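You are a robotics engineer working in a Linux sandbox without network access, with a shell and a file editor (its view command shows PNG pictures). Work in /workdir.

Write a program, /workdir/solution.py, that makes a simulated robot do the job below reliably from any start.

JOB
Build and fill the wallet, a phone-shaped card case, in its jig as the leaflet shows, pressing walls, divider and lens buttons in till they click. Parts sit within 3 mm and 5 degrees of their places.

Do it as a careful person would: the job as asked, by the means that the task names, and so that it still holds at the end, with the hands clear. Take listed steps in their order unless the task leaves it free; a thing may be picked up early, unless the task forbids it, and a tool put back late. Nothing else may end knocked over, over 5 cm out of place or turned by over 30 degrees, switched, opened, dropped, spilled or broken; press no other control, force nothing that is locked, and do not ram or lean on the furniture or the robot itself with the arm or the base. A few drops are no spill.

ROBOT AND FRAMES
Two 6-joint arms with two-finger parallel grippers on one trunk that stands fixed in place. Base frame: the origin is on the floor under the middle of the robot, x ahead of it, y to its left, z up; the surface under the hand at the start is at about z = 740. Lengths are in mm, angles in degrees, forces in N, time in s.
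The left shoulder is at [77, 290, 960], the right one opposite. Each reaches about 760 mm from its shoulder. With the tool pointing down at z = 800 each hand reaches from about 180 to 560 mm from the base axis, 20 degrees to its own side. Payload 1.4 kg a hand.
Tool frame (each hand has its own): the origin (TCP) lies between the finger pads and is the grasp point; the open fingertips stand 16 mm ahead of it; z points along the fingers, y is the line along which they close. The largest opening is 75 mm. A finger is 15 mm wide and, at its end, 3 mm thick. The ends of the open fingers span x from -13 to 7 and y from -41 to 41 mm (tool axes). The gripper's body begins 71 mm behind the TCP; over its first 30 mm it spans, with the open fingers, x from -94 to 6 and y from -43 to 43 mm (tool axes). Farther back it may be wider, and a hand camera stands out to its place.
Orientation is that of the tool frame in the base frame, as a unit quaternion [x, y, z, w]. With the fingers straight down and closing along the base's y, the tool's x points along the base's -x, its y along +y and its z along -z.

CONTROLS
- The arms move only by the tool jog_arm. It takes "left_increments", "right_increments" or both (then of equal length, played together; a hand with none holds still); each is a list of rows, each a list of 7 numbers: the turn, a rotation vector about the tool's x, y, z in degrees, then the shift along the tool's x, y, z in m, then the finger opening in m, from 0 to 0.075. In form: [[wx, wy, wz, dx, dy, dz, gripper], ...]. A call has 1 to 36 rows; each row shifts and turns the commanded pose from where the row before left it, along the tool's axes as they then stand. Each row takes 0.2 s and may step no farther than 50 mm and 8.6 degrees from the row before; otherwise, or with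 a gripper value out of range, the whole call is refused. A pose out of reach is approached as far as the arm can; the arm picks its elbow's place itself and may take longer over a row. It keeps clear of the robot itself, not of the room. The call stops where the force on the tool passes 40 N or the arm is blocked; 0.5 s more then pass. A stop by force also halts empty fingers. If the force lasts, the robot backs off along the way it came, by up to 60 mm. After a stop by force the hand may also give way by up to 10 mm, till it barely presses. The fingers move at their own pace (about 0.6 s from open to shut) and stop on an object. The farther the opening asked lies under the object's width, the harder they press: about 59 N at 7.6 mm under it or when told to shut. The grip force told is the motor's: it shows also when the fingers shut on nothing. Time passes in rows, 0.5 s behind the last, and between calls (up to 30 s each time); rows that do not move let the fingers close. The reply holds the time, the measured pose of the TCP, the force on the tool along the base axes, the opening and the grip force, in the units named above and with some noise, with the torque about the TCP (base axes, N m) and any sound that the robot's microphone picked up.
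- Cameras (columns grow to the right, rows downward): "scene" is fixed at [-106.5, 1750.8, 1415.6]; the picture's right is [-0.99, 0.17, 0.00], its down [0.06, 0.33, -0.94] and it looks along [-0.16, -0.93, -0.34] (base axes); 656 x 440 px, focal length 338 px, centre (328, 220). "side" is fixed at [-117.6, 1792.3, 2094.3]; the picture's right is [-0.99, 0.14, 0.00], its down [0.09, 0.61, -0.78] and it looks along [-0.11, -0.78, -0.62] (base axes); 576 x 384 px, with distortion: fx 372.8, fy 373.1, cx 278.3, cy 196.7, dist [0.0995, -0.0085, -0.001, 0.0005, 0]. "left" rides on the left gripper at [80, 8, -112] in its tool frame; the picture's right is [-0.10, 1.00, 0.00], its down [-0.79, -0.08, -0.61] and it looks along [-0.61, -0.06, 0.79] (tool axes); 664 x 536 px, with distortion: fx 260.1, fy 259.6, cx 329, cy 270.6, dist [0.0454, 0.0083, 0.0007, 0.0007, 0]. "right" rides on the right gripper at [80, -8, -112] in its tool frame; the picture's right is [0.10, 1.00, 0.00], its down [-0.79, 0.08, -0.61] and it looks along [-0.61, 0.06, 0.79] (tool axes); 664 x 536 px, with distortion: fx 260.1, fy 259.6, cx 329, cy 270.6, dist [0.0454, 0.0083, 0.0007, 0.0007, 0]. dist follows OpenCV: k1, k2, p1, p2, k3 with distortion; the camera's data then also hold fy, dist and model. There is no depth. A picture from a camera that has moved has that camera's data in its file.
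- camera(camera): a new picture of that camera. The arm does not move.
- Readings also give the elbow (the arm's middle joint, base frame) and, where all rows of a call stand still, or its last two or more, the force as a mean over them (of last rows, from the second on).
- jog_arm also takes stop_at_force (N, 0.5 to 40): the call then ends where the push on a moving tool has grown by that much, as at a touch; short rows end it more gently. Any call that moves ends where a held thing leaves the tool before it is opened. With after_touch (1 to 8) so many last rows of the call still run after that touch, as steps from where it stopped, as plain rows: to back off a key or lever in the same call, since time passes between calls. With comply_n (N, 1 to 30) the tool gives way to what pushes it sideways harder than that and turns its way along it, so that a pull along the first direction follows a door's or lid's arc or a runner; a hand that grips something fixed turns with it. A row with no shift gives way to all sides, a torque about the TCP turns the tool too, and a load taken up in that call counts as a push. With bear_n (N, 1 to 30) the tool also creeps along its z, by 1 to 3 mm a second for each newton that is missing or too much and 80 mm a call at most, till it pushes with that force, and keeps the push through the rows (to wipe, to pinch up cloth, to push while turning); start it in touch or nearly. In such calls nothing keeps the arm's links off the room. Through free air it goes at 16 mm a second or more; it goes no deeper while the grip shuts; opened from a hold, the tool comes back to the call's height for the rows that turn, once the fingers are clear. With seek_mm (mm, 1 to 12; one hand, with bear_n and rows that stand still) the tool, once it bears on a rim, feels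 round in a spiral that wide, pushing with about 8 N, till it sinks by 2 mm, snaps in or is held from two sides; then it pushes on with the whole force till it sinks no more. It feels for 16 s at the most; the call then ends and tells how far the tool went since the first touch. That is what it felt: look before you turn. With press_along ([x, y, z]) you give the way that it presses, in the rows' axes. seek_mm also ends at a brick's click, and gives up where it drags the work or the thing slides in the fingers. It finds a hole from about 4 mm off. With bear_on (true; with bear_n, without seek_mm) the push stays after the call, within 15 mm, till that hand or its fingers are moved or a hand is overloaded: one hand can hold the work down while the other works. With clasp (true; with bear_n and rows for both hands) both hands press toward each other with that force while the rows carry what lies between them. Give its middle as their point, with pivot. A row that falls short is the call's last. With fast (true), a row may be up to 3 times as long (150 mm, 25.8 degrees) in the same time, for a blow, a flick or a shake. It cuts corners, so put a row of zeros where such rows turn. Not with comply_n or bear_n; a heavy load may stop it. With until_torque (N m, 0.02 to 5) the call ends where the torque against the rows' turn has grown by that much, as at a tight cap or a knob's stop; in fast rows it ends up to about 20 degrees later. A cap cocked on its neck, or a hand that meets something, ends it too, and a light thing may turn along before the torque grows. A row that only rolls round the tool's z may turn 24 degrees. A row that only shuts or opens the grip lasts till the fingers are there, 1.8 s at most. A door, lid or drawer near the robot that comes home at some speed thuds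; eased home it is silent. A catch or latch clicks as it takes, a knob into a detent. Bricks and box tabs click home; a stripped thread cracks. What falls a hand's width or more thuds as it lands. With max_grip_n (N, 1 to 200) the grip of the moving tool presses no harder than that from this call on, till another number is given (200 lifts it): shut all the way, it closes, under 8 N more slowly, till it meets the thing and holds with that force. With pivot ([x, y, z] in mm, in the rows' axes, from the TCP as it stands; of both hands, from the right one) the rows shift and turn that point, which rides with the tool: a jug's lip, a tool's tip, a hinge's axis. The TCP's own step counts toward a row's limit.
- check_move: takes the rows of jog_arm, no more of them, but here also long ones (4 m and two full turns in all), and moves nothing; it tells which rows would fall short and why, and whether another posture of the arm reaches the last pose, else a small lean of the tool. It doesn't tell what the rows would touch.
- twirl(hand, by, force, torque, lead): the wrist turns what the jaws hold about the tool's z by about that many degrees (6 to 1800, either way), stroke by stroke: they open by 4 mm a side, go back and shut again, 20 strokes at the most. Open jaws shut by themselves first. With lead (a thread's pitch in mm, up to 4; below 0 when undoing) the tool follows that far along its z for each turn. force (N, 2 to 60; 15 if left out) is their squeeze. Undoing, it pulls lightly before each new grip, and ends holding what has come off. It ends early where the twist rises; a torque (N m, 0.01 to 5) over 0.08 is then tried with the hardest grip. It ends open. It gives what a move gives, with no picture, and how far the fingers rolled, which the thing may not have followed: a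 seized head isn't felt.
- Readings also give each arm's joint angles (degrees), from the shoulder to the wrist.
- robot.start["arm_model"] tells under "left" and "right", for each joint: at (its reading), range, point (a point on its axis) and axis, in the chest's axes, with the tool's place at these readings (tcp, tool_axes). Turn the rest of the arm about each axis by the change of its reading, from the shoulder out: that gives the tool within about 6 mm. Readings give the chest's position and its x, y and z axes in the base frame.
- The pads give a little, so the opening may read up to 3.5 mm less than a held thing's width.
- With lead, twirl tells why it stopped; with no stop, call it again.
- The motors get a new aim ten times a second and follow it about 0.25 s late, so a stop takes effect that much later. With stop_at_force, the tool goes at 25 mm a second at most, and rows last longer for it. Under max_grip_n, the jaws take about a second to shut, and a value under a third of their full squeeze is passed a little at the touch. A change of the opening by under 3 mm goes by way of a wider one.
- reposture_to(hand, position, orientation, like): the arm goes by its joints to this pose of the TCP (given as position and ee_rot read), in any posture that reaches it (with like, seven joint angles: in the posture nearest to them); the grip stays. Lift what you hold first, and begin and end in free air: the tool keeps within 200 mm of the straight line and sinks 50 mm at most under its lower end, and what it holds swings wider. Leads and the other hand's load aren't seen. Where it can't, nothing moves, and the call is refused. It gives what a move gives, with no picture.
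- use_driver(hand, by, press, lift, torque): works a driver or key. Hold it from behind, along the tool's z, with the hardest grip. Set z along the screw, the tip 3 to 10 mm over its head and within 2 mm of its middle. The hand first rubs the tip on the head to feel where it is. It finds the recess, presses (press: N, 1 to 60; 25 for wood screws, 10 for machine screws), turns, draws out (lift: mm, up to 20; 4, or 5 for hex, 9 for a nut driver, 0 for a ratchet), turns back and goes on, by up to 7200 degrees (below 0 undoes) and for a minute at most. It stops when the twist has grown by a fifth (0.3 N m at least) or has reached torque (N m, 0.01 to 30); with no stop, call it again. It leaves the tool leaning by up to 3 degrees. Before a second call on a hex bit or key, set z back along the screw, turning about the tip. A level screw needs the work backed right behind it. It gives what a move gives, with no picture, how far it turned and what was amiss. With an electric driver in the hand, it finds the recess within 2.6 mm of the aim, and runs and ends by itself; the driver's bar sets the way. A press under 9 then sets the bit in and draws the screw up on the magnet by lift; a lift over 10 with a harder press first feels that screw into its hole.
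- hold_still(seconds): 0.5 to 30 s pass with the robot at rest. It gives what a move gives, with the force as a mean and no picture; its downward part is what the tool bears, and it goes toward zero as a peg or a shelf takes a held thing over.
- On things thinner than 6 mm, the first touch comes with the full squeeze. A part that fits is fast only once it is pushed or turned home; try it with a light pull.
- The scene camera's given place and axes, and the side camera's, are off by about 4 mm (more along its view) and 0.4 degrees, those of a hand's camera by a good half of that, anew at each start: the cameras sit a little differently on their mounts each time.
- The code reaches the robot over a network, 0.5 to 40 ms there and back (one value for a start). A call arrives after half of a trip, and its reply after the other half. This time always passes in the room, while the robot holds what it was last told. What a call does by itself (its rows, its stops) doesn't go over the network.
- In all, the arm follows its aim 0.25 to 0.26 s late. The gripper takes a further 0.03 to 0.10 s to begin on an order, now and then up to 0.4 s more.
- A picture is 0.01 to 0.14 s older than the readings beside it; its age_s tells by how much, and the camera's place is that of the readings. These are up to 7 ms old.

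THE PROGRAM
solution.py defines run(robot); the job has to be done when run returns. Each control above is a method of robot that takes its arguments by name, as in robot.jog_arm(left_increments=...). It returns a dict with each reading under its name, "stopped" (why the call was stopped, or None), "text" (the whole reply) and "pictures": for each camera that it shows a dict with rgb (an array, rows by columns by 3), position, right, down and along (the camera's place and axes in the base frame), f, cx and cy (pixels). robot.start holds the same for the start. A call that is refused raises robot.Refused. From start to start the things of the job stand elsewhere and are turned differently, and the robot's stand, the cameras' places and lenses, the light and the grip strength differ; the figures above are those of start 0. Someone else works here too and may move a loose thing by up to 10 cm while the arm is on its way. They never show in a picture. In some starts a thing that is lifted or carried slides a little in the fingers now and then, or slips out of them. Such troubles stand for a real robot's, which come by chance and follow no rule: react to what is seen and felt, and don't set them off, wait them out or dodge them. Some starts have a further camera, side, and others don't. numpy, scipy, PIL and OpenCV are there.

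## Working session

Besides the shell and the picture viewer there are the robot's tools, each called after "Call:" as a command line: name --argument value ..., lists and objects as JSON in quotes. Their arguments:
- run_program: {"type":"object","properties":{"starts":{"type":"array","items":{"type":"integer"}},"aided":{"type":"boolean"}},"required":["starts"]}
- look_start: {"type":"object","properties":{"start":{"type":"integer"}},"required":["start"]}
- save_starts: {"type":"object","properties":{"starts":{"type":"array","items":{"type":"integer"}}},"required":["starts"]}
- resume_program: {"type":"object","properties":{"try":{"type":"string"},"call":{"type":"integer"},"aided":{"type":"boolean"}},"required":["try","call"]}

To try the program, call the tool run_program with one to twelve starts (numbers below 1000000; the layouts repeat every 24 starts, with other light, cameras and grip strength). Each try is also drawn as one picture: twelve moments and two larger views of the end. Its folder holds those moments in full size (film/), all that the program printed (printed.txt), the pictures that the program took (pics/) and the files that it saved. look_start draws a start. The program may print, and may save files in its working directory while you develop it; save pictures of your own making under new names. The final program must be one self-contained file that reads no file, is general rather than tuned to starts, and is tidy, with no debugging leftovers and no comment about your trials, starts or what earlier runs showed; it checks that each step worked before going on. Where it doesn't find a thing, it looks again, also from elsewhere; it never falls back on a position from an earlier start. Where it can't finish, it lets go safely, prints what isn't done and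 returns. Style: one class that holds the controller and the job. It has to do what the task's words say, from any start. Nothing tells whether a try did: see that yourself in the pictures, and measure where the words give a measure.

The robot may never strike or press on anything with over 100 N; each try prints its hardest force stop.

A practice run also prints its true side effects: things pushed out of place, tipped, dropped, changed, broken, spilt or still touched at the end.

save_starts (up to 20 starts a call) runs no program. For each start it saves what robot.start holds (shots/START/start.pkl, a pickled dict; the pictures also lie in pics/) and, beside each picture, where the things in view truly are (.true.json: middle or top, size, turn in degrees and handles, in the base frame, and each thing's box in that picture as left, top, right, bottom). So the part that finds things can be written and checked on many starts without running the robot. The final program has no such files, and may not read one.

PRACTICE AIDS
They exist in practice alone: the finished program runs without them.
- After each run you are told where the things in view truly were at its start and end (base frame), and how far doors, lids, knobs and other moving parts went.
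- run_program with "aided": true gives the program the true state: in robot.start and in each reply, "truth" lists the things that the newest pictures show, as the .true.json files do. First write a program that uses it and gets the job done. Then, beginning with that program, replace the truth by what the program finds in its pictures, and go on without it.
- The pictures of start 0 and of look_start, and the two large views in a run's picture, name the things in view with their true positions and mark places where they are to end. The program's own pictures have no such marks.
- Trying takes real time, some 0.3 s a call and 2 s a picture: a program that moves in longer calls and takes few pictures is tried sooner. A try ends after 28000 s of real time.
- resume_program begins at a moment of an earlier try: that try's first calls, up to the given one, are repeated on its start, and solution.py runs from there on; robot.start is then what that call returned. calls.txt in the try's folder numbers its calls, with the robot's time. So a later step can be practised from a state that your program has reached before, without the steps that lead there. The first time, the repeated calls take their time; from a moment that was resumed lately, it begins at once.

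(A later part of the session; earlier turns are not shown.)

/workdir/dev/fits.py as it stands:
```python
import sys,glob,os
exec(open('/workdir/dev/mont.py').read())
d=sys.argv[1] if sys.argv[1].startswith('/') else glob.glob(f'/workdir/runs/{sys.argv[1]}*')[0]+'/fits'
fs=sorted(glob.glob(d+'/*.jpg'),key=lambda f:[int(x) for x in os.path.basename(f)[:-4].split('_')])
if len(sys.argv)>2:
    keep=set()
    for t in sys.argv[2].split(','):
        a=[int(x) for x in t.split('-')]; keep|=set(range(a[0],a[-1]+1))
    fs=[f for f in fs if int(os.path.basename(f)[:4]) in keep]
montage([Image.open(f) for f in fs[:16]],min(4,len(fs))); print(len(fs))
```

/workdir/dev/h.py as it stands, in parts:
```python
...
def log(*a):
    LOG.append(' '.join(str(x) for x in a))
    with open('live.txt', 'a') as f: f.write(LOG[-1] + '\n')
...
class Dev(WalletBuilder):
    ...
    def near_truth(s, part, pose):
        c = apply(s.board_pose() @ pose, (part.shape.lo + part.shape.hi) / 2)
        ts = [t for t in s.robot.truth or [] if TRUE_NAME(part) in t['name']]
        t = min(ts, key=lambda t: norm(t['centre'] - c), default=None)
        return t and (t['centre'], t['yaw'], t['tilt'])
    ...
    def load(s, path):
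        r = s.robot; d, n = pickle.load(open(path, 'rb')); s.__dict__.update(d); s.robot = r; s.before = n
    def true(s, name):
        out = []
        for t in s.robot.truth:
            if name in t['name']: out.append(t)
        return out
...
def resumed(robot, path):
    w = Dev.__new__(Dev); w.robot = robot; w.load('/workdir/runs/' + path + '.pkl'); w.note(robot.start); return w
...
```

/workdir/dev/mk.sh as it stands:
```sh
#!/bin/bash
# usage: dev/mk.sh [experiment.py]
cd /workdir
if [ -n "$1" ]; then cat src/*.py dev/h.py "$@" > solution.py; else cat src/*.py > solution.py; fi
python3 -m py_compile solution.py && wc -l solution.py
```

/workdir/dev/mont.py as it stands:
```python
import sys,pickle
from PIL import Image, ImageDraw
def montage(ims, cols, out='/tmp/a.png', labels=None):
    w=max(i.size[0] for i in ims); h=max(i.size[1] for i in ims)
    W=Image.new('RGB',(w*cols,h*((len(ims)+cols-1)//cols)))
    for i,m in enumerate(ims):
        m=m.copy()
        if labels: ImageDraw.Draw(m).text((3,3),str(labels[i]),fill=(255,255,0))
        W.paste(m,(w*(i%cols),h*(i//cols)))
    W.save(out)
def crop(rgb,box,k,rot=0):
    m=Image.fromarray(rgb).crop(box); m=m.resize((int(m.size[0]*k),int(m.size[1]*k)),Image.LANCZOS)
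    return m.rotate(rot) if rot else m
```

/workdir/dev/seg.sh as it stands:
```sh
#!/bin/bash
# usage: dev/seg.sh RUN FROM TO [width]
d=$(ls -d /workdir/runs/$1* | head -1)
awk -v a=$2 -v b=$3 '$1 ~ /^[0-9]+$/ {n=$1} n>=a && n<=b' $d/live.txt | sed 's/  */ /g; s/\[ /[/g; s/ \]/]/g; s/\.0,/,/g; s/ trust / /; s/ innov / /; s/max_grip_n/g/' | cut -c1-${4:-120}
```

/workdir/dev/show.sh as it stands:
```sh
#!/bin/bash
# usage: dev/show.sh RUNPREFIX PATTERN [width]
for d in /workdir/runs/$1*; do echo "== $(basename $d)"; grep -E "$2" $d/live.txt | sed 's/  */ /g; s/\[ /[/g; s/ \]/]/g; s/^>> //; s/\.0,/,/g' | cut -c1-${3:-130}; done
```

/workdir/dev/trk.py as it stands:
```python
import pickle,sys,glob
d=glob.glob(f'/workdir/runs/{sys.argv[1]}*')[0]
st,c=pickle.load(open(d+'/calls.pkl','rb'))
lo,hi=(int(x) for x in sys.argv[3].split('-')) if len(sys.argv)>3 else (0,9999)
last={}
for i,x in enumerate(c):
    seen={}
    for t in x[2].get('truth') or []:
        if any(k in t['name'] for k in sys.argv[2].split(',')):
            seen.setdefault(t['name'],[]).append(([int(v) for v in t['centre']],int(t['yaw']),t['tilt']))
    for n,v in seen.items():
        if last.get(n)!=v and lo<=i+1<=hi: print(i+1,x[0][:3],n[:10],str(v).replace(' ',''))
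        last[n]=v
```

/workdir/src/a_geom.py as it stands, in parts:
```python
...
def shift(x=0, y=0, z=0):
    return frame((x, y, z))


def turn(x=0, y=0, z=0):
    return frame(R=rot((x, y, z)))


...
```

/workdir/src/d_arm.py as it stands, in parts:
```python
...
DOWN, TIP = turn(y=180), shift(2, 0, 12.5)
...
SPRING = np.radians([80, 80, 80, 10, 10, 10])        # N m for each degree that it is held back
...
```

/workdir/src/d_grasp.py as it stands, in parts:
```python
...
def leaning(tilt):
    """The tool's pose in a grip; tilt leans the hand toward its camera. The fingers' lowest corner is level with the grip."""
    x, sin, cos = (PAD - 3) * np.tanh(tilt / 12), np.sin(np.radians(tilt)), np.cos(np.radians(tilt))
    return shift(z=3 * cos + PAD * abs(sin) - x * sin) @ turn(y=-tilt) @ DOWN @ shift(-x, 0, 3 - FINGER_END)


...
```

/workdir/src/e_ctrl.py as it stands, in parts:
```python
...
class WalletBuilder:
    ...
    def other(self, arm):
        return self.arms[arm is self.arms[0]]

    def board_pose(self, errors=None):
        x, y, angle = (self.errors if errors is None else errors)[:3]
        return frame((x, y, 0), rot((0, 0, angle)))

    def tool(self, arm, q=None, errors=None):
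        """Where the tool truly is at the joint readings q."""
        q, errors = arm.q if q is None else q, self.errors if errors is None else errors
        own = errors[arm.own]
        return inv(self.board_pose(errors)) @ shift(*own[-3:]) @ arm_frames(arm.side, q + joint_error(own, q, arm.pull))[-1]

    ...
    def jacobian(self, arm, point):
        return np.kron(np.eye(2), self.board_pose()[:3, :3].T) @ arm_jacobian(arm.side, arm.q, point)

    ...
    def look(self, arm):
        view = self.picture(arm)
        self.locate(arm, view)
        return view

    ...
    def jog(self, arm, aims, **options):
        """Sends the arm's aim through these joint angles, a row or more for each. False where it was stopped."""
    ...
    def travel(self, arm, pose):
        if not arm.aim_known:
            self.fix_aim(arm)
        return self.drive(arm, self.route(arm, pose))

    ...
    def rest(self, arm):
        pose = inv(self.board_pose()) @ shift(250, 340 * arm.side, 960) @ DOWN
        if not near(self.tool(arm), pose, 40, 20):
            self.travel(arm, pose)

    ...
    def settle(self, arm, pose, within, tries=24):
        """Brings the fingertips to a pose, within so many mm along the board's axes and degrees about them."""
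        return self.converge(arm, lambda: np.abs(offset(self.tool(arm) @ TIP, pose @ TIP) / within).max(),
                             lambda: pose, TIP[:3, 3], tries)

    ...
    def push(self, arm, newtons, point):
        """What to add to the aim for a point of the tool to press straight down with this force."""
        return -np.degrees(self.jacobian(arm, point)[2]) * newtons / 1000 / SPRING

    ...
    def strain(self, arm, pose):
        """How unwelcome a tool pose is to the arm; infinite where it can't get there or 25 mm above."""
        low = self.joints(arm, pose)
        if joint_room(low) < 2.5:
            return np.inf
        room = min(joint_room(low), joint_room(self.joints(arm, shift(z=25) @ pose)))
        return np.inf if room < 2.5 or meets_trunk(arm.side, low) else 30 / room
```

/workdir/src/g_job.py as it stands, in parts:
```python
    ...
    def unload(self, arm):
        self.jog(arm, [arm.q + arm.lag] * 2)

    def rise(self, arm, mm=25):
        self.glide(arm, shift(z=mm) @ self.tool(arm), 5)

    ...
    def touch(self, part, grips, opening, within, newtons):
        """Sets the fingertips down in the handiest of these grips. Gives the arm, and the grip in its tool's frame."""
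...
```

Call:
resume_program --try "025_start3" --call 36 --aided true

```text
start 3: the program ran to its end; ended at 352 s after 261 calls; force stops 0; side effects: none; picture: runs/026_start3/film.png
truly, at the start (base frame, mm): sim pocket insert middle [459.0, -45.0, 759.0], turned 0.0 degrees; red sim card middle [287.0, 10.0, 756.0], turned -90.0 degrees; green sim card middle [287.0, -45.0, 756.0], turned -90.0 degrees; orange eject pin middle [287.0, -103.0, 757.0], turned -90.0 degrees; yellow travel card middle [283.0, -295.0, 756.0], turned -90.0 degrees; purple travel card middle [363.0, -295.0, 756.0], turned -90.0 degrees; blue wallet cover middle [455.0, -248.0, 761.0], turned -90.0 degrees; long wall strip middle [229.0, 49.0, 751.0], turned -175.0 degrees; long wall strip middle [407.0, 278.0, 751.0], turned -54.0 degrees; white end wall middle [465.0, 31.0, 753.0], turned -130.0 degrees; grey end wall middle [229.0, -92.0, 748.0], turned -51.0 degrees; divider strip middle [479.0, 261.0, 753.0], turned 159.0 degrees; black lens button middle [217.0, -207.0, 745.0], turned 160.0 degrees; black lens button middle [347.0, -410.0, 745.0], turned -74.0 degrees; slotted wallet back middle [375.0, -45.0, 751.0], turned -90.0 degrees; wallet parts board middle [375.0, -45.0, 748.0], turned -90.0 degrees
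truly, at the end (base frame, mm): sim pocket insert middle [460.0, -43.0, 759.0], turned 0.0 degrees; red sim card middle [287.0, 10.0, 756.0], turned -90.0 degrees; green sim card middle [287.0, -45.0, 756.0], turned -90.0 degrees; orange eject pin middle [287.0, -103.0, 757.0], turned -90.0 degrees; yellow travel card middle [283.0, -295.0, 756.0], turned -90.0 degrees; purple travel card middle [363.0, -295.0, 756.0], turned -90.0 degrees; blue wallet cover middle [455.0, -248.0, 761.0], turned -90.0 degrees; long wall strip middle [229.0, 49.0, 751.0], turned -175.0 degrees; long wall strip middle [407.0, 278.0, 751.0], turned -54.0 degrees; white end wall middle [465.0, 31.0, 753.0], turned -130.0 degrees; grey end wall middle [229.0, -92.0, 748.0], turned -50.0 degrees; divider strip middle [479.0, 261.0, 753.0], turned 159.0 degrees; black lens button middle [217.0, -207.0, 745.0], turned 160.0 degrees; slotted wallet back middle [375.0, -45.0, 751.0], turned -90.0 degrees; wallet parts board middle [375.0, -45.0, 748.0], turned -90.0 degrees; wallet leaflet middle [671.0, -105.0, 873.0], turned -97.0 degrees
calls 261 real 155 s in calls 153 s
```

```bash
cd /workdir && dev/show.sh 026 'free|held|moving' 260
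```

```text
== 026_start3
free 1 15.1>16.0=15.1(0.7s 0N) 15.1>16.0=15.1(0.7s 0N) 15.1>16.0=15.1(0.7s 0N) 15.1>16.0=15.1(0.7s 0N)
free 2 15.1>17.0=17.2(1.3s 0N) 15.1>17.0=17.2(1.2s 0N) 15.1>17.0=17.2(1.2s 0N) 15.1>17.0=16.9(1.3s 0N)
free 2.7 15.0>17.7=17.9(0.7s 0N) 15.0>17.7=17.9(0.8s 0N) 15.0>17.7=17.9(1.2s 0N) 15.0>17.7=17.9(0.7s 0N)
free 3.3 15.0>18.3=17.9(1.2s 0N) 15.0>18.3=17.9(0.7s 0N) 15.0>18.3=17.9(1.2s 0N) 15.0>18.3=17.9(0.7s 0N)
free 4 15.0>19.0=18.9(1.0s 0N) 15.0>19.0=18.9(0.7s 0N) 15.0>19.0=18.9(1.0s 0N) 15.0>19.0=18.9(0.9s 0N)
free 5 15.0>20.0=19.9(0.9s 0N) 15.0>20.0=19.9(0.7s 0N) 15.0>20.0=19.9(1.0s 0N) 15.0>20.0=19.9(0.9s 0N)
free 7 15.0>22.0=21.8(0.9s 0N) 15.0>22.0=21.8(0.7s 0N) 15.0>22.0=21.8(0.9s 0N) 15.0>22.0=21.8(0.9s 0N)
held 18 2 35.5>37.5=39.3(1.2s 0N) 35.5>37.5=39.3(1.4s 0N) 35.0>37.0=38.4(1.2s 0N) 35.0>37.0=36.8(1.6s 0N)
held 18 3.5 35.0>38.5=38.7(1.1s 0N) 35.0>38.5=38.0(0.8s 0N) 35.0>38.5=38.0(1.3s 0N) 35.1>38.6=39.1(1.2s 0N)
held 18 4.2 35.0>39.2=39.5(1.4s 0N) 35.0>39.2=39.0(1.6s 0N) 35.0>39.2=44.9(1.4s 0N) 35.0>39.2=44.9(1.4s 0N)
held 18 5 35.1>40.1=40.0(0.8s 0N) 35.1>40.1=40.0(0.9s 0N) 35.0>40.0=40.0(1.2s 0N) 35.0>40.0=40.0(1.2s 0N)
held 18 6 35.0>41.0=40.8(1.4s 0N) 35.0>41.0=41.0(1.0s 0N) 35.1>41.1=41.1(0.9s 0N) 35.1>41.1=41.1(0.9s 0N)
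held 18 8 35.1>43.1=43.2(0.7s 0N) 35.0>43.0=43.0(1.2s 0N) 35.0>43.0=43.0(1.0s 0N) 35.1>43.1=43.2(0.9s 0N)
held 6 2 35.4>37.4=37.4(1.3s 0N) 35.5>37.5=35.8(1.3s 2N) 35.5>37.5=38.2(1.3s 0N) 35.5>37.5=37.4(1.3s 0N)
held 6 3.5 35.5>39.0=38.5(1.3s 0N) 35.5>39.0=38.5(1.2s 0N) 35.5>39.0=38.5(1.2s 0N) 35.4>38.9=39.3(1.2s 0N)
held 6 4.2 35.4>39.6=40.0(1.4s 0N) 35.4>39.6=40.2(1.5s 0N) 35.4>39.6=39.4(1.2s 0N) 35.4>39.6=39.3(0.7s 0N)
held 6 5 35.4>40.4=40.4(1.5s 0N) 35.4>40.4=40.3(0.9s 0N) 35.2>40.2=40.2(0.7s 0N) 35.5>40.5=40.6(0.9s 0N)
held 6 6 35.4>41.4=41.3(1.0s 0N) 35.4>41.4=41.3(0.9s 0N) 35.5>41.5=41.5(0.9s 0N) 35.4>41.4=40.4(1.4s 0N)
held 6 8 35.5>43.5=43.6(0.9s 0N) 35.5>43.5=43.6(0.9s 0N) 35.4>43.4=43.3(0.9s 0N) 35.2>43.2=43.2(0.7s 0N)
moving 2 35.0>37.0=37.1(1.3s 0N) 37.1>37.0=37.1(0.8s 0N) 35.5>37.5=37.3(2.2s 0N) 37.3>37.5=37.3(0.7s 0N) 35.4>37.4=37.4(1.2s 0N) 37.4>37.4=37.4(0.7s 0N) 35.0>37.0=37.1(1.2s 0N) 37.1>37.0=37.1(0.7s 0N)
moving 3.5 35.0>38.5=38.0(1.2s 0N) 38.0>38.5=38.0(0.8s 0N) 35.1>38.6=39.1(1.2s 0N) 39.1>38.6=39.1(0.8s 0N) 35.1>38.6=39.1(1.2s 0N) 39.1>38.6=39.1(0.8s 0N) 35.5>39.0=38.5(1.2s 0N) 38.5>39.0=38.5(0.8s 0N)
moving 5 35.5>40.5=40.6(0.9s 0N) 40.6>40.5=40.6(0.7s 0N) 35.4>40.4=40.4(0.9s 0N) 40.4>40.4=40.4(0.8s 0N) 35.5>40.5=40.6(0.9s 0N) 40.6>40.5=40.6(0.7s 0N) 35.4>40.4=40.4(1.2s 0N) 40.4>40.4=40.4(0.7s 0N)
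```

```bash
cd /workdir
dev/seg.sh 025_start3 284 625 110 | grep -E '>>' | grep -v -E 'follow|land' | head -60; python3 dev/fits.py 025_start3 290-345
```

```text
>> DONE 284 near long wall ([341, -45, 756.0], -90, 0) clock 554.1
>> find 289 grey end wall 2 0.85/0.73 lean 8 [46. -146. 748.] ([229, -92, 748.0], -51, 10)
>> TAKE 289 grey end wall left cost 5.3 open 30 26 grip [0. 6.05 2.2] tilt 8 
>> measure 306 True False changed [-0.16 -0.01 -0.05 0.15 -0.08 0.02]
>> took 306 True gap 15.3 [1.63 -0.01 0.43 0.15 0.12 0.02]
>> measure 311 True True changed [0.18 0.04 -0.78 -1.15 -0.4 -0.17]
>> at [-2.11 1.64 5.4 0.55 0.15 0.23]
>> at [-2.23 1.51 5.08 0.66 0.06 0.06]
>> at [-1.94 2.49 5.18 0.42 0.19 0.1]
>> at [-1.85 1.62 5.14 0.33 0.2 0.05]
>> measure 356 True True changed [-0.01 0.04 -0.05 -0.53 0.42 -0.01]
>> at [-2.75 1.52 4.94 0.48 0.21 0.13]
>> at [-0.13 1.89 4.64 0.37 -0.03 -0.06]
>> at [-0.53 1.57 4.41 0.53 -0.13 0.12]
>> at [-1.25 3.53 4.18 0.8 -0.08 0.01]
>> measure 445 True True changed [0.25 -0.04 -0.16 0.1 0.3 0.17]
>> at [1.36 3.74 4.5 0.65 -0.41 -0.14]
>> at [-0.06 3.46 4.33 0.9 -0.22 0.06]
>> at [-0.19 4.24 4.21 1.03 -0.38 0.11]
>> at [0.49 2.73 4.53 0.44 -0.22 -0.12]
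>> ASIDE 550
>> measure 552 True False changed [-0.15 0.11 -0.04 0.19 -0.06 0.04]
>> find 577 grey end wall 2 0.69/0.83 lean 6 [-86. -77. 755.] ([299, 40, 756.0], 150, 7)
>> TAKE 577 grey end wall left cost 4.3 open 30 26 grip [0. 6.05 2.2] tilt 0 
>> measure 601 True False changed [-0.28 -0.02 -0.03 0.18 0.06 -0.11]
>> took 601 True gap 15.3 [0.32 -0.02 -0.14 0.18 0.24 -0.11]
>> measure 607 True True changed [0.26 0.12 -0.55 -0.45 0.24 0.16]
>> DONE 620 grey end wall ([376, 22, 756.0], -90, 0) clock 1207.1
>> find 624 white end wall 2 0.79/0.80 lean 6 [-75. 90. 753.] ([465, 30, 753.0], -130, 6)
>> TAKE 624 white end wall right cost 9.7 open 17 13 grip [0. 0. 4.] tilt 8 
7
```

View /tmp/a.png

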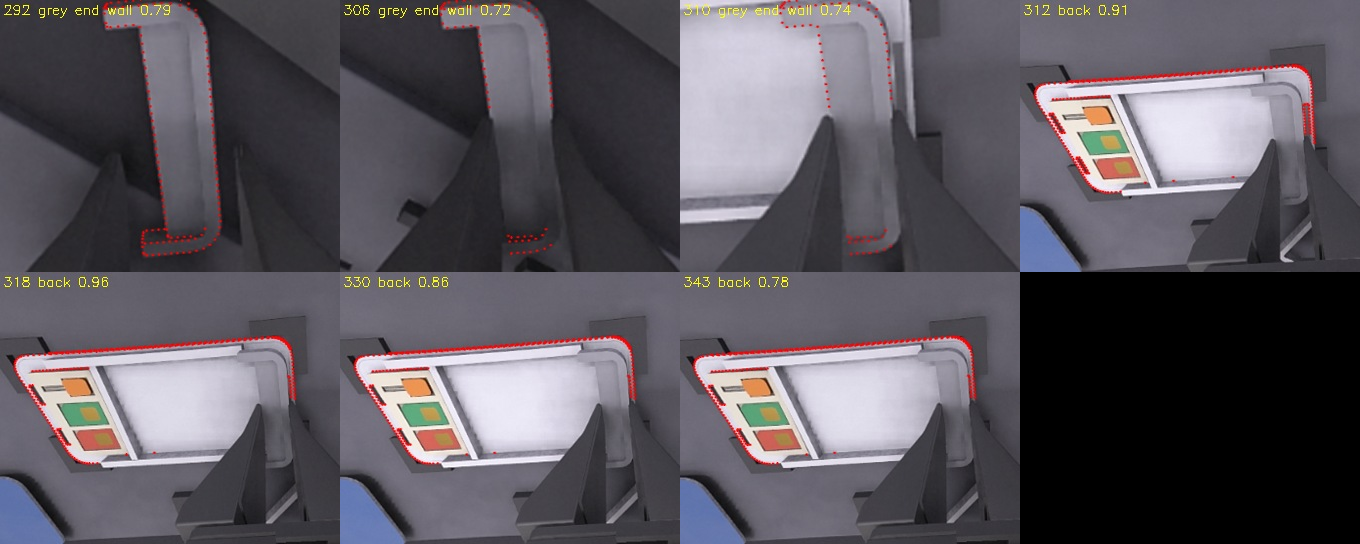

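```bash
cd /workdir && dev/seg.sh 025_start3 266 284 120 | grep -v refit; dev/seg.sh 025_start3 752 764 120 | grep -v refit; dev/seg.sh 025_start3 607 618 120 | grep -v refit
```

```text
266 look l 0.83 [0.46 -0.12 0.05 -0.01 0.01 -0.08]
>> measure 266 True False changed [-0.01 -0.12 -0.01 -0.03 0.01 0.17]
>> took 266 True gap 3.4 [-0.37 -0.12 0.4 -0.03 -0.09 0.17]
267 jog l 17 tip [-3.79 -35.29 774.28] F [0.1 -1. 1.4] gap 3.4 49.9 
268 jog r 14 tip [99.73 -146.41 829.88] F [1.9 -0.8 -1.4] gap 10.4 0.1 
269 look r 0.76 [-0.9 0.32 -1.1 -0.28 -0.01 0.26]
270 look l 0.74 [-2.47 0.67 -3.65 0.65 0.75 0.01]
271 jog r 14 tip [294.6 -122.25 946.89] F [-1.8 1.3 -1.] gap 10.4 0.1 
>> measure 271 True True changed [0.15 0.08 -0.8 -0.01 -0.02 -0.04]
272 look l 0.75 [0.11 0.07 0.1 0.1 -0.02 -0.01]
>> follow 272 back [0.08 0.06 -0.01]
273 jog l 9 tip [-1.06 -34.59 764.41] F [1.6 -1.9 -0.6] gap 3.4 50.0 heard: pop
274 jog l 9 tip [-1.3 -34.19 765.18] F [-0.1 0.2 -0.1] gap 3.4 49.7 
275 jog l 9 tip [-2.43 -35.05 763.65] F [-1.3 1.4 0.] gap 3.4 50.0 
276 jog l 9 tip [-2.27 -34.54 765.03] F [-0.4 0.9 -0.2] gap 3.4 50.4 
277 jog l 9 tip [-2.06 -33.9 766.8] F [-2.1 2.4 -0.7] gap 3.4 49.7 
278 jog l 9 tip [-1.05 -33.83 764.29] F [1.4 -2.6 -0.6] gap 3.4 49.9 
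279 look l 0.70 [-0.75 0.46 -0.4 -0.1 0.06 0.1]
 converge True 7 0.59
280 jog l 5 tip [-2.39 -35.05 758.43] F [-2.8 1.5 2.6] gap 3.4 49.7 heard: snap
>> land 272 280 Fz 2.6 clicks 3
281 jog l 4 tip [-2.37 -35.39 757.54] F [-0.7 0. 9.4] gap 3.4 49.7 
282 jog l 2 tip [-2.27 -34.93 759.24] F [0.8 -1.6 1.3] gap 3.4 49.6 
283 jog l 1 tip [-2.96 -35.03 757.4] F [1.1 -1.3 0.3] gap 13.4 0.1 
284 jog l 7 tip [-2.34 -34.33 781.4] F [0.2 0.4 -1.1] gap 13.4 0.1 
>> DONE 284 near long wall ([341, -45, 756.0], -90, 0) clock 554.1
KEEP k7 284
752 jog l 15 tip [-54.67 -68.6 822.72] F [-2.2 1.3 -0.1] gap 10.3 0.0 
753 look l 0.71 [-1.86 0.95 0.56 -0.06 0.2 0.25]
754 look r 0.78 [0.79 0.45 -1.03 0.03 -0.25 -0.03]
755 jog l 15 tip [-381.15 -125.86 944.69] F [0.6 -1.7 0.8] gap 10.3 0.0 
>> measure 755 True True changed [-0.19 -0.03 0.23 -0.04 0.42 0.32]
756 look r 0.76 [-0.01 -0.06 -0.19 -0. -0.01 0.]
>> follow 756 back [0.03 -0.71 -0.33]
757 jog r 9 tip [55.84 -0.39 773.38] F [-0.3 -0.5 -0.1] gap 25.0 46.5 
758 jog r 9 tip [54.58 2.22 775.78] F [-0.6 -0.3 -0.3] gap 25.0 46.0 
759 look r 0.73 [-0.51 -0.48 0.11 0.03 -0.01 0.16]
 converge True 3 0.91
760 jog r 5 tip [55.78 0.34 769.83] F [-0.4 0. 0.7] gap 25.0 46.0 heard: pop, snap
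>> land 756 760 Fz 0.7 clicks 6
761 jog r 2 tip [55.25 0.43 770.29] F [-0.5 0.4 0.2] gap 25.0 46.0 
762 jog r 1 tip [55.19 0.87 770.1] F [1.2 0.9 0.] gap 35.0 0.2 
763 jog r 7 tip [55.4 1.33 795.05] F [-0.4 0.4 -1.7] gap 35.0 0.1 
764 jog r 13 tip [29.43 18.29 796.04] F [-1.3 -0.6 1.] gap 10.0 0.1 
607 jog r 17 tip [294.63 -119.09 947.57] F [0.1 -0.4 -0.6] gap 10.4 0.1 
>> measure 607 True True changed [0.26 0.12 -0.55 -0.45 0.24 0.16]
608 look l 0.68 [-0.03 0.15 0.17 0.03 -0.01 -0.06]
>> follow 608 back [-0.37 -0.43 -0.24]
609 jog l 9 tip [-70.45 0.69 769.55] F [-0.6 0.4 0.4] gap 15.3 49.8 
610 jog l 9 tip [-69.07 1.87 767.95] F [1.1 -1.5 -0.4] gap 15.3 50.0 
611 jog l 9 tip [-69.73 1.97 768.44] F [0.9 -1.2 -0.9] gap 15.3 50.7 
612 jog l 9 tip [-70.86 -0.4 763.79] F [-0.3 1.1 -0.1] gap 15.3 50.0 
613 look l 0.67 [-0.64 0.5 -0.61 -0.04 -0.02 0.08]
614 jog l 9 tip [-70.07 -0.06 766.01] F [3.5 -2. -0.6] gap 15.3 49.7 
615 look l 0.67 [-0.73 0.1 -0.17 -0.06 0.04 0.1]
 converge True 7 0.81
616 jog l 5 tip [-72.83 -1.66 758.11] F [-3.9 2.5 2.3] gap 15.3 50.1 heard: snap
>> land 608 616 Fz 2.3 clicks 4
617 jog l 4 tip [-73.24 -1.12 757.2] F [-0.7 0.1 9.2] gap 15.3 50.5 
618 jog l 2 tip [-72.79 -0.98 758.81] F [2.2 -1.9 -0.1] gap 15.3 50.6 
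```

```bash
cd /workdir && grep -h heard runs/025_start3/live.txt | awk '{printf "%s:%s%s ", $1, $(NF-1), $NF}'; echo; grep -h heard runs/024_start7/live.txt | awk '{printf "%s:%s%s ", $1, $(NF-1), $NF}'; echo; python3 - <<'EOF'
import json,glob
seen=set()
for f in glob.glob('/workdir/shots/3/pics/*.true.json'):
    for t in json.load(open(f))['things']:
        if t['name'] not in seen: seen.add(t['name']); print(t['name'], t.get('size'), [k for k in t if k not in ('name','size','centre','yaw','tilt','box')])
EOF
cat > dev/e18.py <<'EOF'
class Got(Exception): pass
def experiment(robot):
    w = resumed(robot, '025_start3/k5')
    part = w.parts[4]
    def heard(): return [l for l in w.reply['text'].split('\n') if l.startswith('heard')]
    def press():
        arm, tips = w.touch(part, [part.pose @ shift(z=6) @ turn(z=a) for a in (0, 180)], 0., (2, 1, 5), 1.5)
        out = [heard()]
        for n in (2, 2, 2, 2, 3):
            w.jog(arm, [arm.aim + w.push(arm, n, tips[:3, 3])]); out.append((arm.force[2], heard()))
        w.unload(arm); w.rise(arm); log('>> press', out)
    press()
    for axis, start in (((0, -1, 0), (0, 7, 2.5)), ((0, -1, 0), (24, 7, 2.5)), ((-1, 0, 0), (41, 0, 2.5))):
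        grips = [part.pose @ shift(*start) @ turn(z=a) for a in (0, 180)]
        options = [(w.strain(a, g @ leaning(0)), a, g @ leaning(0)) for a in w.arms for g in grips]
        _, arm, pose = min(options, key=lambda o: o[0]); arm.opening = 0.
        w.rest(w.other(arm)); w.travel(arm, shift(z=15) @ pose); w.look(arm); w.settle(arm, pose, np.array((1.5, 1.5, 1, 3, 3, 3)))
        d = part.pose[:3, :3] @ axis; out = []; f0 = arm.force.copy(); p0 = (w.tool(arm) @ TIP)[:3, 3]
        for i in range(24):
            J = w.jacobian(arm, TIP[:3, 3])
            w.jog(arm, [arm.aim + (np.linalg.solve(J, np.r_[d * 1., 0, 0, 0]) if i < 6 else np.degrees(d @ J[:3]) * .6 / 1000 / SPRING)])
            out.append('%.1f/%.1fN%s' % (((w.tool(arm) @ TIP)[:3, 3] - p0) @ d, -(w.board_pose()[:3, :3].T @ (arm.force - f0)) @ d, heard() or ''))
            if heard(): break
        log('>> side', start, *out)
        w.jog(arm, [arm.q + arm.lag - np.linalg.solve(J, np.r_[d * 3, 0, 0, 0])] * 2); w.rise(arm)
        if 'pop' in str(out):
            w.look(arm); log('>> now', w.near_truth(part, part.pose)); press()
EOF
dev/mk.sh dev/e18.py
```

```text
216:heard:snap 245:heard:snap 273:heard:pop 280:heard:snap 616:heard:snap 662:heard:snap 760:pop,snap 794:heard:snap 846:heard:snap 
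355:heard:snap 443:heard:snap 477:heard:snap 520:heard:snap 583:heard:snap 634:heard:pop 
sim pocket insert [36.0, 58.0, 6.0] ['foot_top_z']
red sim card [25.0, 15.0, 1.0] ['foot_top_z']
green sim card [25.0, 15.0, 1.0] ['foot_top_z']
orange eject pin [26.0, 10.0, 2.0] ['foot_top_z']
yellow travel card [86.0, 54.0, 1.0] ['foot_top_z']
purple travel card [86.0, 54.0, 1.0] ['foot_top_z']
blue wallet cover [162.0, 76.0, 10.0] ['foot_top_z']
long wall strip [109.0, 4.0, 10.0] ['foot_top_z']
white end wall [24.0, 73.0, 10.0] ['foot_top_z']
grey end wall [24.0, 73.0, 10.0] ['foot_top_z']
divider strip [4.0, 63.0, 8.0] ['foot_top_z']
black lens button [17.0, 17.0, 11.0] ['foot_top_z']
slotted wallet back [162.0, 76.0, 4.0] ['foot_top_z']
wallet parts board [620.0, 250.0, 16.0] ['foot_top_z']
1986 solution.py
```

Call:
resume_program --try "025_start3" --call 220 --aided true

```text
start 3: the program ran to its end; ended at 545 s after 108 calls; force stops 0; side effects: none; picture: runs/027_start3/film.png
truly, at the start (base frame, mm): sim pocket insert middle [459.0, -45.0, 759.0], turned 0.0 degrees; red sim card middle [287.0, 10.0, 756.0], turned -90.0 degrees; green sim card middle [287.0, -45.0, 756.0], turned -90.0 degrees; orange eject pin middle [287.0, -103.0, 757.0], turned -90.0 degrees; yellow travel card middle [283.0, -295.0, 756.0], turned -90.0 degrees; purple travel card middle [363.0, -295.0, 756.0], turned -90.0 degrees; blue wallet cover middle [455.0, -248.0, 761.0], turned -90.0 degrees; long wall strip middle [229.0, 49.0, 751.0], turned -175.0 degrees; long wall strip middle [407.0, 278.0, 751.0], turned -54.0 degrees; white end wall middle [465.0, 31.0, 753.0], turned -130.0 degrees; grey end wall middle [229.0, -92.0, 748.0], turned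 -51.0 degrees; divider strip middle [479.0, 261.0, 753.0], turned 159.0 degrees; black lens button middle [217.0, -207.0, 745.0], turned 160.0 degrees; black lens button middle [347.0, -410.0, 745.0], turned -74.0 degrees; slotted wallet back middle [375.0, -45.0, 751.0], turned -90.0 degrees; wallet parts board middle [375.0, -45.0, 748.0], turned -90.0 degrees
truly, at the end (base frame, mm): sim pocket insert middle [375.0, -100.0, 754.0], turned -90.0 degrees; red sim card middle [392.0, -99.0, 756.0], turned -89.0 degrees; green sim card middle [373.0, -99.0, 756.0], turned -91.0 degrees; orange eject pin middle [355.0, -99.0, 757.0], turned -89.0 degrees; yellow travel card middle [283.0, -295.0, 756.0], turned -90.0 degrees; purple travel card middle [363.0, -295.0, 756.0], turned -90.0 degrees; blue wallet cover middle [455.0, -248.0, 761.0], turned -90.0 degrees; long wall strip middle [229.0, 49.0, 751.0], turned -175.0 degrees; long wall strip middle [407.0, 278.0, 751.0], turned -54.0 degrees; white end wall middle [465.0, 30.0, 753.0], turned -130.0 degrees; grey end wall middle [229.0, -92.0, 748.0], turned -51.0 degrees; divider strip middle [374.0, -77.0, 755.0], turned -90.0 degrees; slotted wallet back middle [374.0, -46.0, 751.0], turned -90.0 degrees; wallet parts board middle [375.0, -45.0, 748.0], turned -90.0 degrees; wallet leaflet middle [671.0, -105.0, 873.0], turned -97.0 degrees
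calls 108 real 87 s in calls 83 s
```

```bash
cd /workdir && dev/show.sh 027 'press|side|now' 420 | sed 's/np.float64//g'
```

```text
== 027_start3
press [[], ((3.8), []), ((7.4), []), ((9.2), []), ((12.2), []), ((13.2), [])]
side (0, 7, 2.5) 0.4/2.1N 0.4/0.4N 1.0/1.7N 1.4/1.2N 3.3/2.8N 4.1/1.4N 6.0/1.3N['heard: pop']
now ([375, -77, 755.0], -90, 0)
press [['heard: snap'], ((5.3), []), ((6.6), []), ((9.2), []), ((11.1), []), ((14.6), [])]
side (24, 7, 2.5) 0.7/1.6N 0.9/1.3N 1.2/1.6N 1.6/3.4N 1.6/3.9N 2.4/3.5N 5.2/4.1N['heard: pop']
now ([375, -77, 756.0], -91, 0)
press [['heard: snap'], ((4.3), []), ((6.4), []), ((7.3), []), ((10.3), []), ((12.3), [])]
side (41, 0, 2.5) -0.2/1.1N 0.9/0.2N 1.9/2.6N 2.7/-1.8N 2.7/-0.2N 2.8/1.1N 4.1/0.0N 4.4/3.6N 4.9/-0.7N 5.0/5.5N 5.2/5.0N 6.3/4.5N['heard: pop']
now ([374, -77, 755.0], -90, 0)
press [['heard: snap'], ((3.7), []), ((7.2), []), ((7.1), []), ((7.7), []), ((11.8), [])]
```

```bash
cd /workdir
dev/seg.sh 025_start3 764 850 120 | grep -E '>>' | grep -v measure | head -30; python3 dev/trk.py 025_start3 cover,lens 755-850;  ls runs/025_start3/pics | tail -3; python3 dev/fits.py 025_start3 740-797
```

```text
>> follow 767 back [0.03 -0.71 -0.33]
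>> sight 767 [-0.79 0.25 -1.54 -0.37 -0.26 -0.24] ([375, -45, 765.0], -90, 0)
>> DONE 767 cover ([375, -45, 765.0], -90, 0) clock 1483.6
>> find 771 far lens 2 0.84/0.80 lean 5 [364. -29. 747.] ([347, -410, 745.0], -74, 0)
>> TAKE 771 far lens right cost 2.5 open 30 26 grip [0. 0. 2.] tilt 0 
>> took 783 True gap 15.5 [-0.4 -0. -1.11 0.03 -0.11 -0.]
>> follow 789 cover [-0.9 -0.98 -0.2]
>> land 789 794 Fz 0.7 clicks 7
>> DONE 798 far lens ([386, -102, 771.0], 150, 0) clock 1548.2
>> find 802 near lens 2 0.85/0.69 lean 0 [161. -158. 746.] ([217, -207, 745.0], 160, 0)
>> TAKE 802 near lens right cost 2.7 open 30 26 grip [0. 0. 2.] tilt 0 
>> took 812 True gap 15.3 [-0.96 0.05 -0.4 0.05 0.12 -0.]
>> follow 818 cover [0.9 -0.04 -0.16]
>> land 818 831 Fz 1.6 clicks 7
>> at [0.14 0.91 -2.99 0.27 -0.05 0.]
>> follow 832 cover [1.15 0.77 -0.27]
>> land 833 837 Fz 0.7 clicks 7
>> at [0.85 1.14 -2.75 0.32 -0.14 -0.]
>> follow 838 cover [1.26 0.78 -0.3]
>> land 839 844 Fz 3.8 clicks 7
>> at [-0.26 0.29 -1.23 0.22 -0.1 -0.]
>> follow 845 cover [1.4 0.87 -0.3]
>> DONE 849 near lens ([363, -102, 771.0], -95, 0) clock 1645.5
755 jog blue walle [([374,-47,775],-90,1)]
757 jog blue walle [([373,-46,768],-90,0)]
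758 jog blue walle [([376,-44,771],-90,1)]
760 jog blue walle [([375,-45,765],-90,0)]
765 cam black lens [([217,-207,745],160,0),([347,-410,745],-74,0)]
767 cam black lens [([217,-207,745],160,0)]
769 cam black lens [([217,-207,745],160,0),([347,-410,745],-74,0)]
780 jog black lens [([217,-207,745],160,0),([348,-410,746],-75,1)]
781 jog black lens [([217,-207,745],160,0),([348,-410,746],-75,0)]
782 jog black lens [([217,-207,745],160,0),([350,-410,769],-75,0)]
784 jog black lens [([217,-207,745],160,0),([389,-106,789],149,5)]
788 jog black lens [([217,-207,745],160,0),([388,-107,788],149,5)]
790 jog black lens [([217,-207,745],160,0),([387,-101,779],150,3)]
791 jog black lens [([217,-207,745],160,0),([388,-102,780],150,3)]
792 jog black lens [([217,-207,745],160,0),([388,-101,779],150,3)]
794 jog blue walle [([375,-46,765],-91,0)]
794 jog black lens [([217,-207,745],160,0),([386,-103,772],150,4)]
795 jog blue walle [([375,-46,764],-91,0)]
795 jog black lens [([217,-207,745],160,0),([386,-102,771],150,4)]
796 jog blue walle [([375,-46,765],-91,0)]
796 jog black lens [([217,-207,745],160,0),([386,-102,771],150,3)]
797 jog black lens [([217,-207,745],160,0),([386,-102,771],150,0)]
809 jog black lens [([217,-207,746],160,1),([386,-102,771],150,0)]
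811 jog black lens [([219,-206,768],160,1),([386,-102,771],150,0)]
813 jog black lens [([360,-100,789],-95,1),([386,-102,771],150,0)]
814 jog black lens [([359,-100,788],-95,1),([386,-102,771],150,0)]
819 jog black lens [([362,-101,779],-95,2),([386,-102,771],150,0)]
820 jog black lens [([362,-99,779],-95,2),([386,-102,771],150,0)]
821 jog black lens [([363,-100,779],-95,2),([386,-102,771],150,0)]
822 jog black lens [([364,-101,781],-95,2),([386,-102,771],150,0)]
824 jog black lens [([363,-100,780],-95,2),([386,-102,771],150,0)]
825 jog black lens [([365,-99,781],-94,2),([386,-102,771],150,0)]
826 jog black lens [([366,-100,780],-95,2),([386,-102,771],150,0)]
827 jog black lens [([363,-102,779],-95,2),([386,-102,771],150,0)]
828 jog black lens [([363,-101,779],-95,2),([386,-102,771],150,0)]
829 jog black lens [([364,-102,779],-95,2),([386,-102,771],150,0)]
831 jog black lens [([362,-103,773],-95,2),([386,-103,771],150,0)]
833 jog black lens [([364,-101,781],-95,2),([386,-102,771],150,0)]
834 jog black lens [([362,-101,780],-95,2),([386,-102,771],150,0)]
835 jog black lens [([364,-102,778],-95,2),([386,-102,771],150,0)]
837 jog black lens [([362,-102,773],-95,2),([386,-102,771],150,0)]
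839 jog black lens [([364,-101,780],-95,2),([386,-102,771],150,0)]
840 jog black lens [([365,-98,781],-94,2),([386,-102,771],150,0)]
842 jog black lens [([365,-101,779],-95,2),([386,-102,771],150,0)]
844 jog blue walle [([375,-46,764],-91,0)]
844 jog black lens [([364,-102,775],-95,2),([386,-102,771],150,0)]
846 jog blue walle [([375,-46,764],-90,0)]
846 jog black lens [([362,-102,771],-95,2),([386,-102,771],150,0)]
847 jog blue walle [([375,-46,765],-90,0)]
848 jog black lens [([363,-102,771],-95,0),([387,-102,771],150,0)]
901_right.png
903_right.json
903_right.png
10
```

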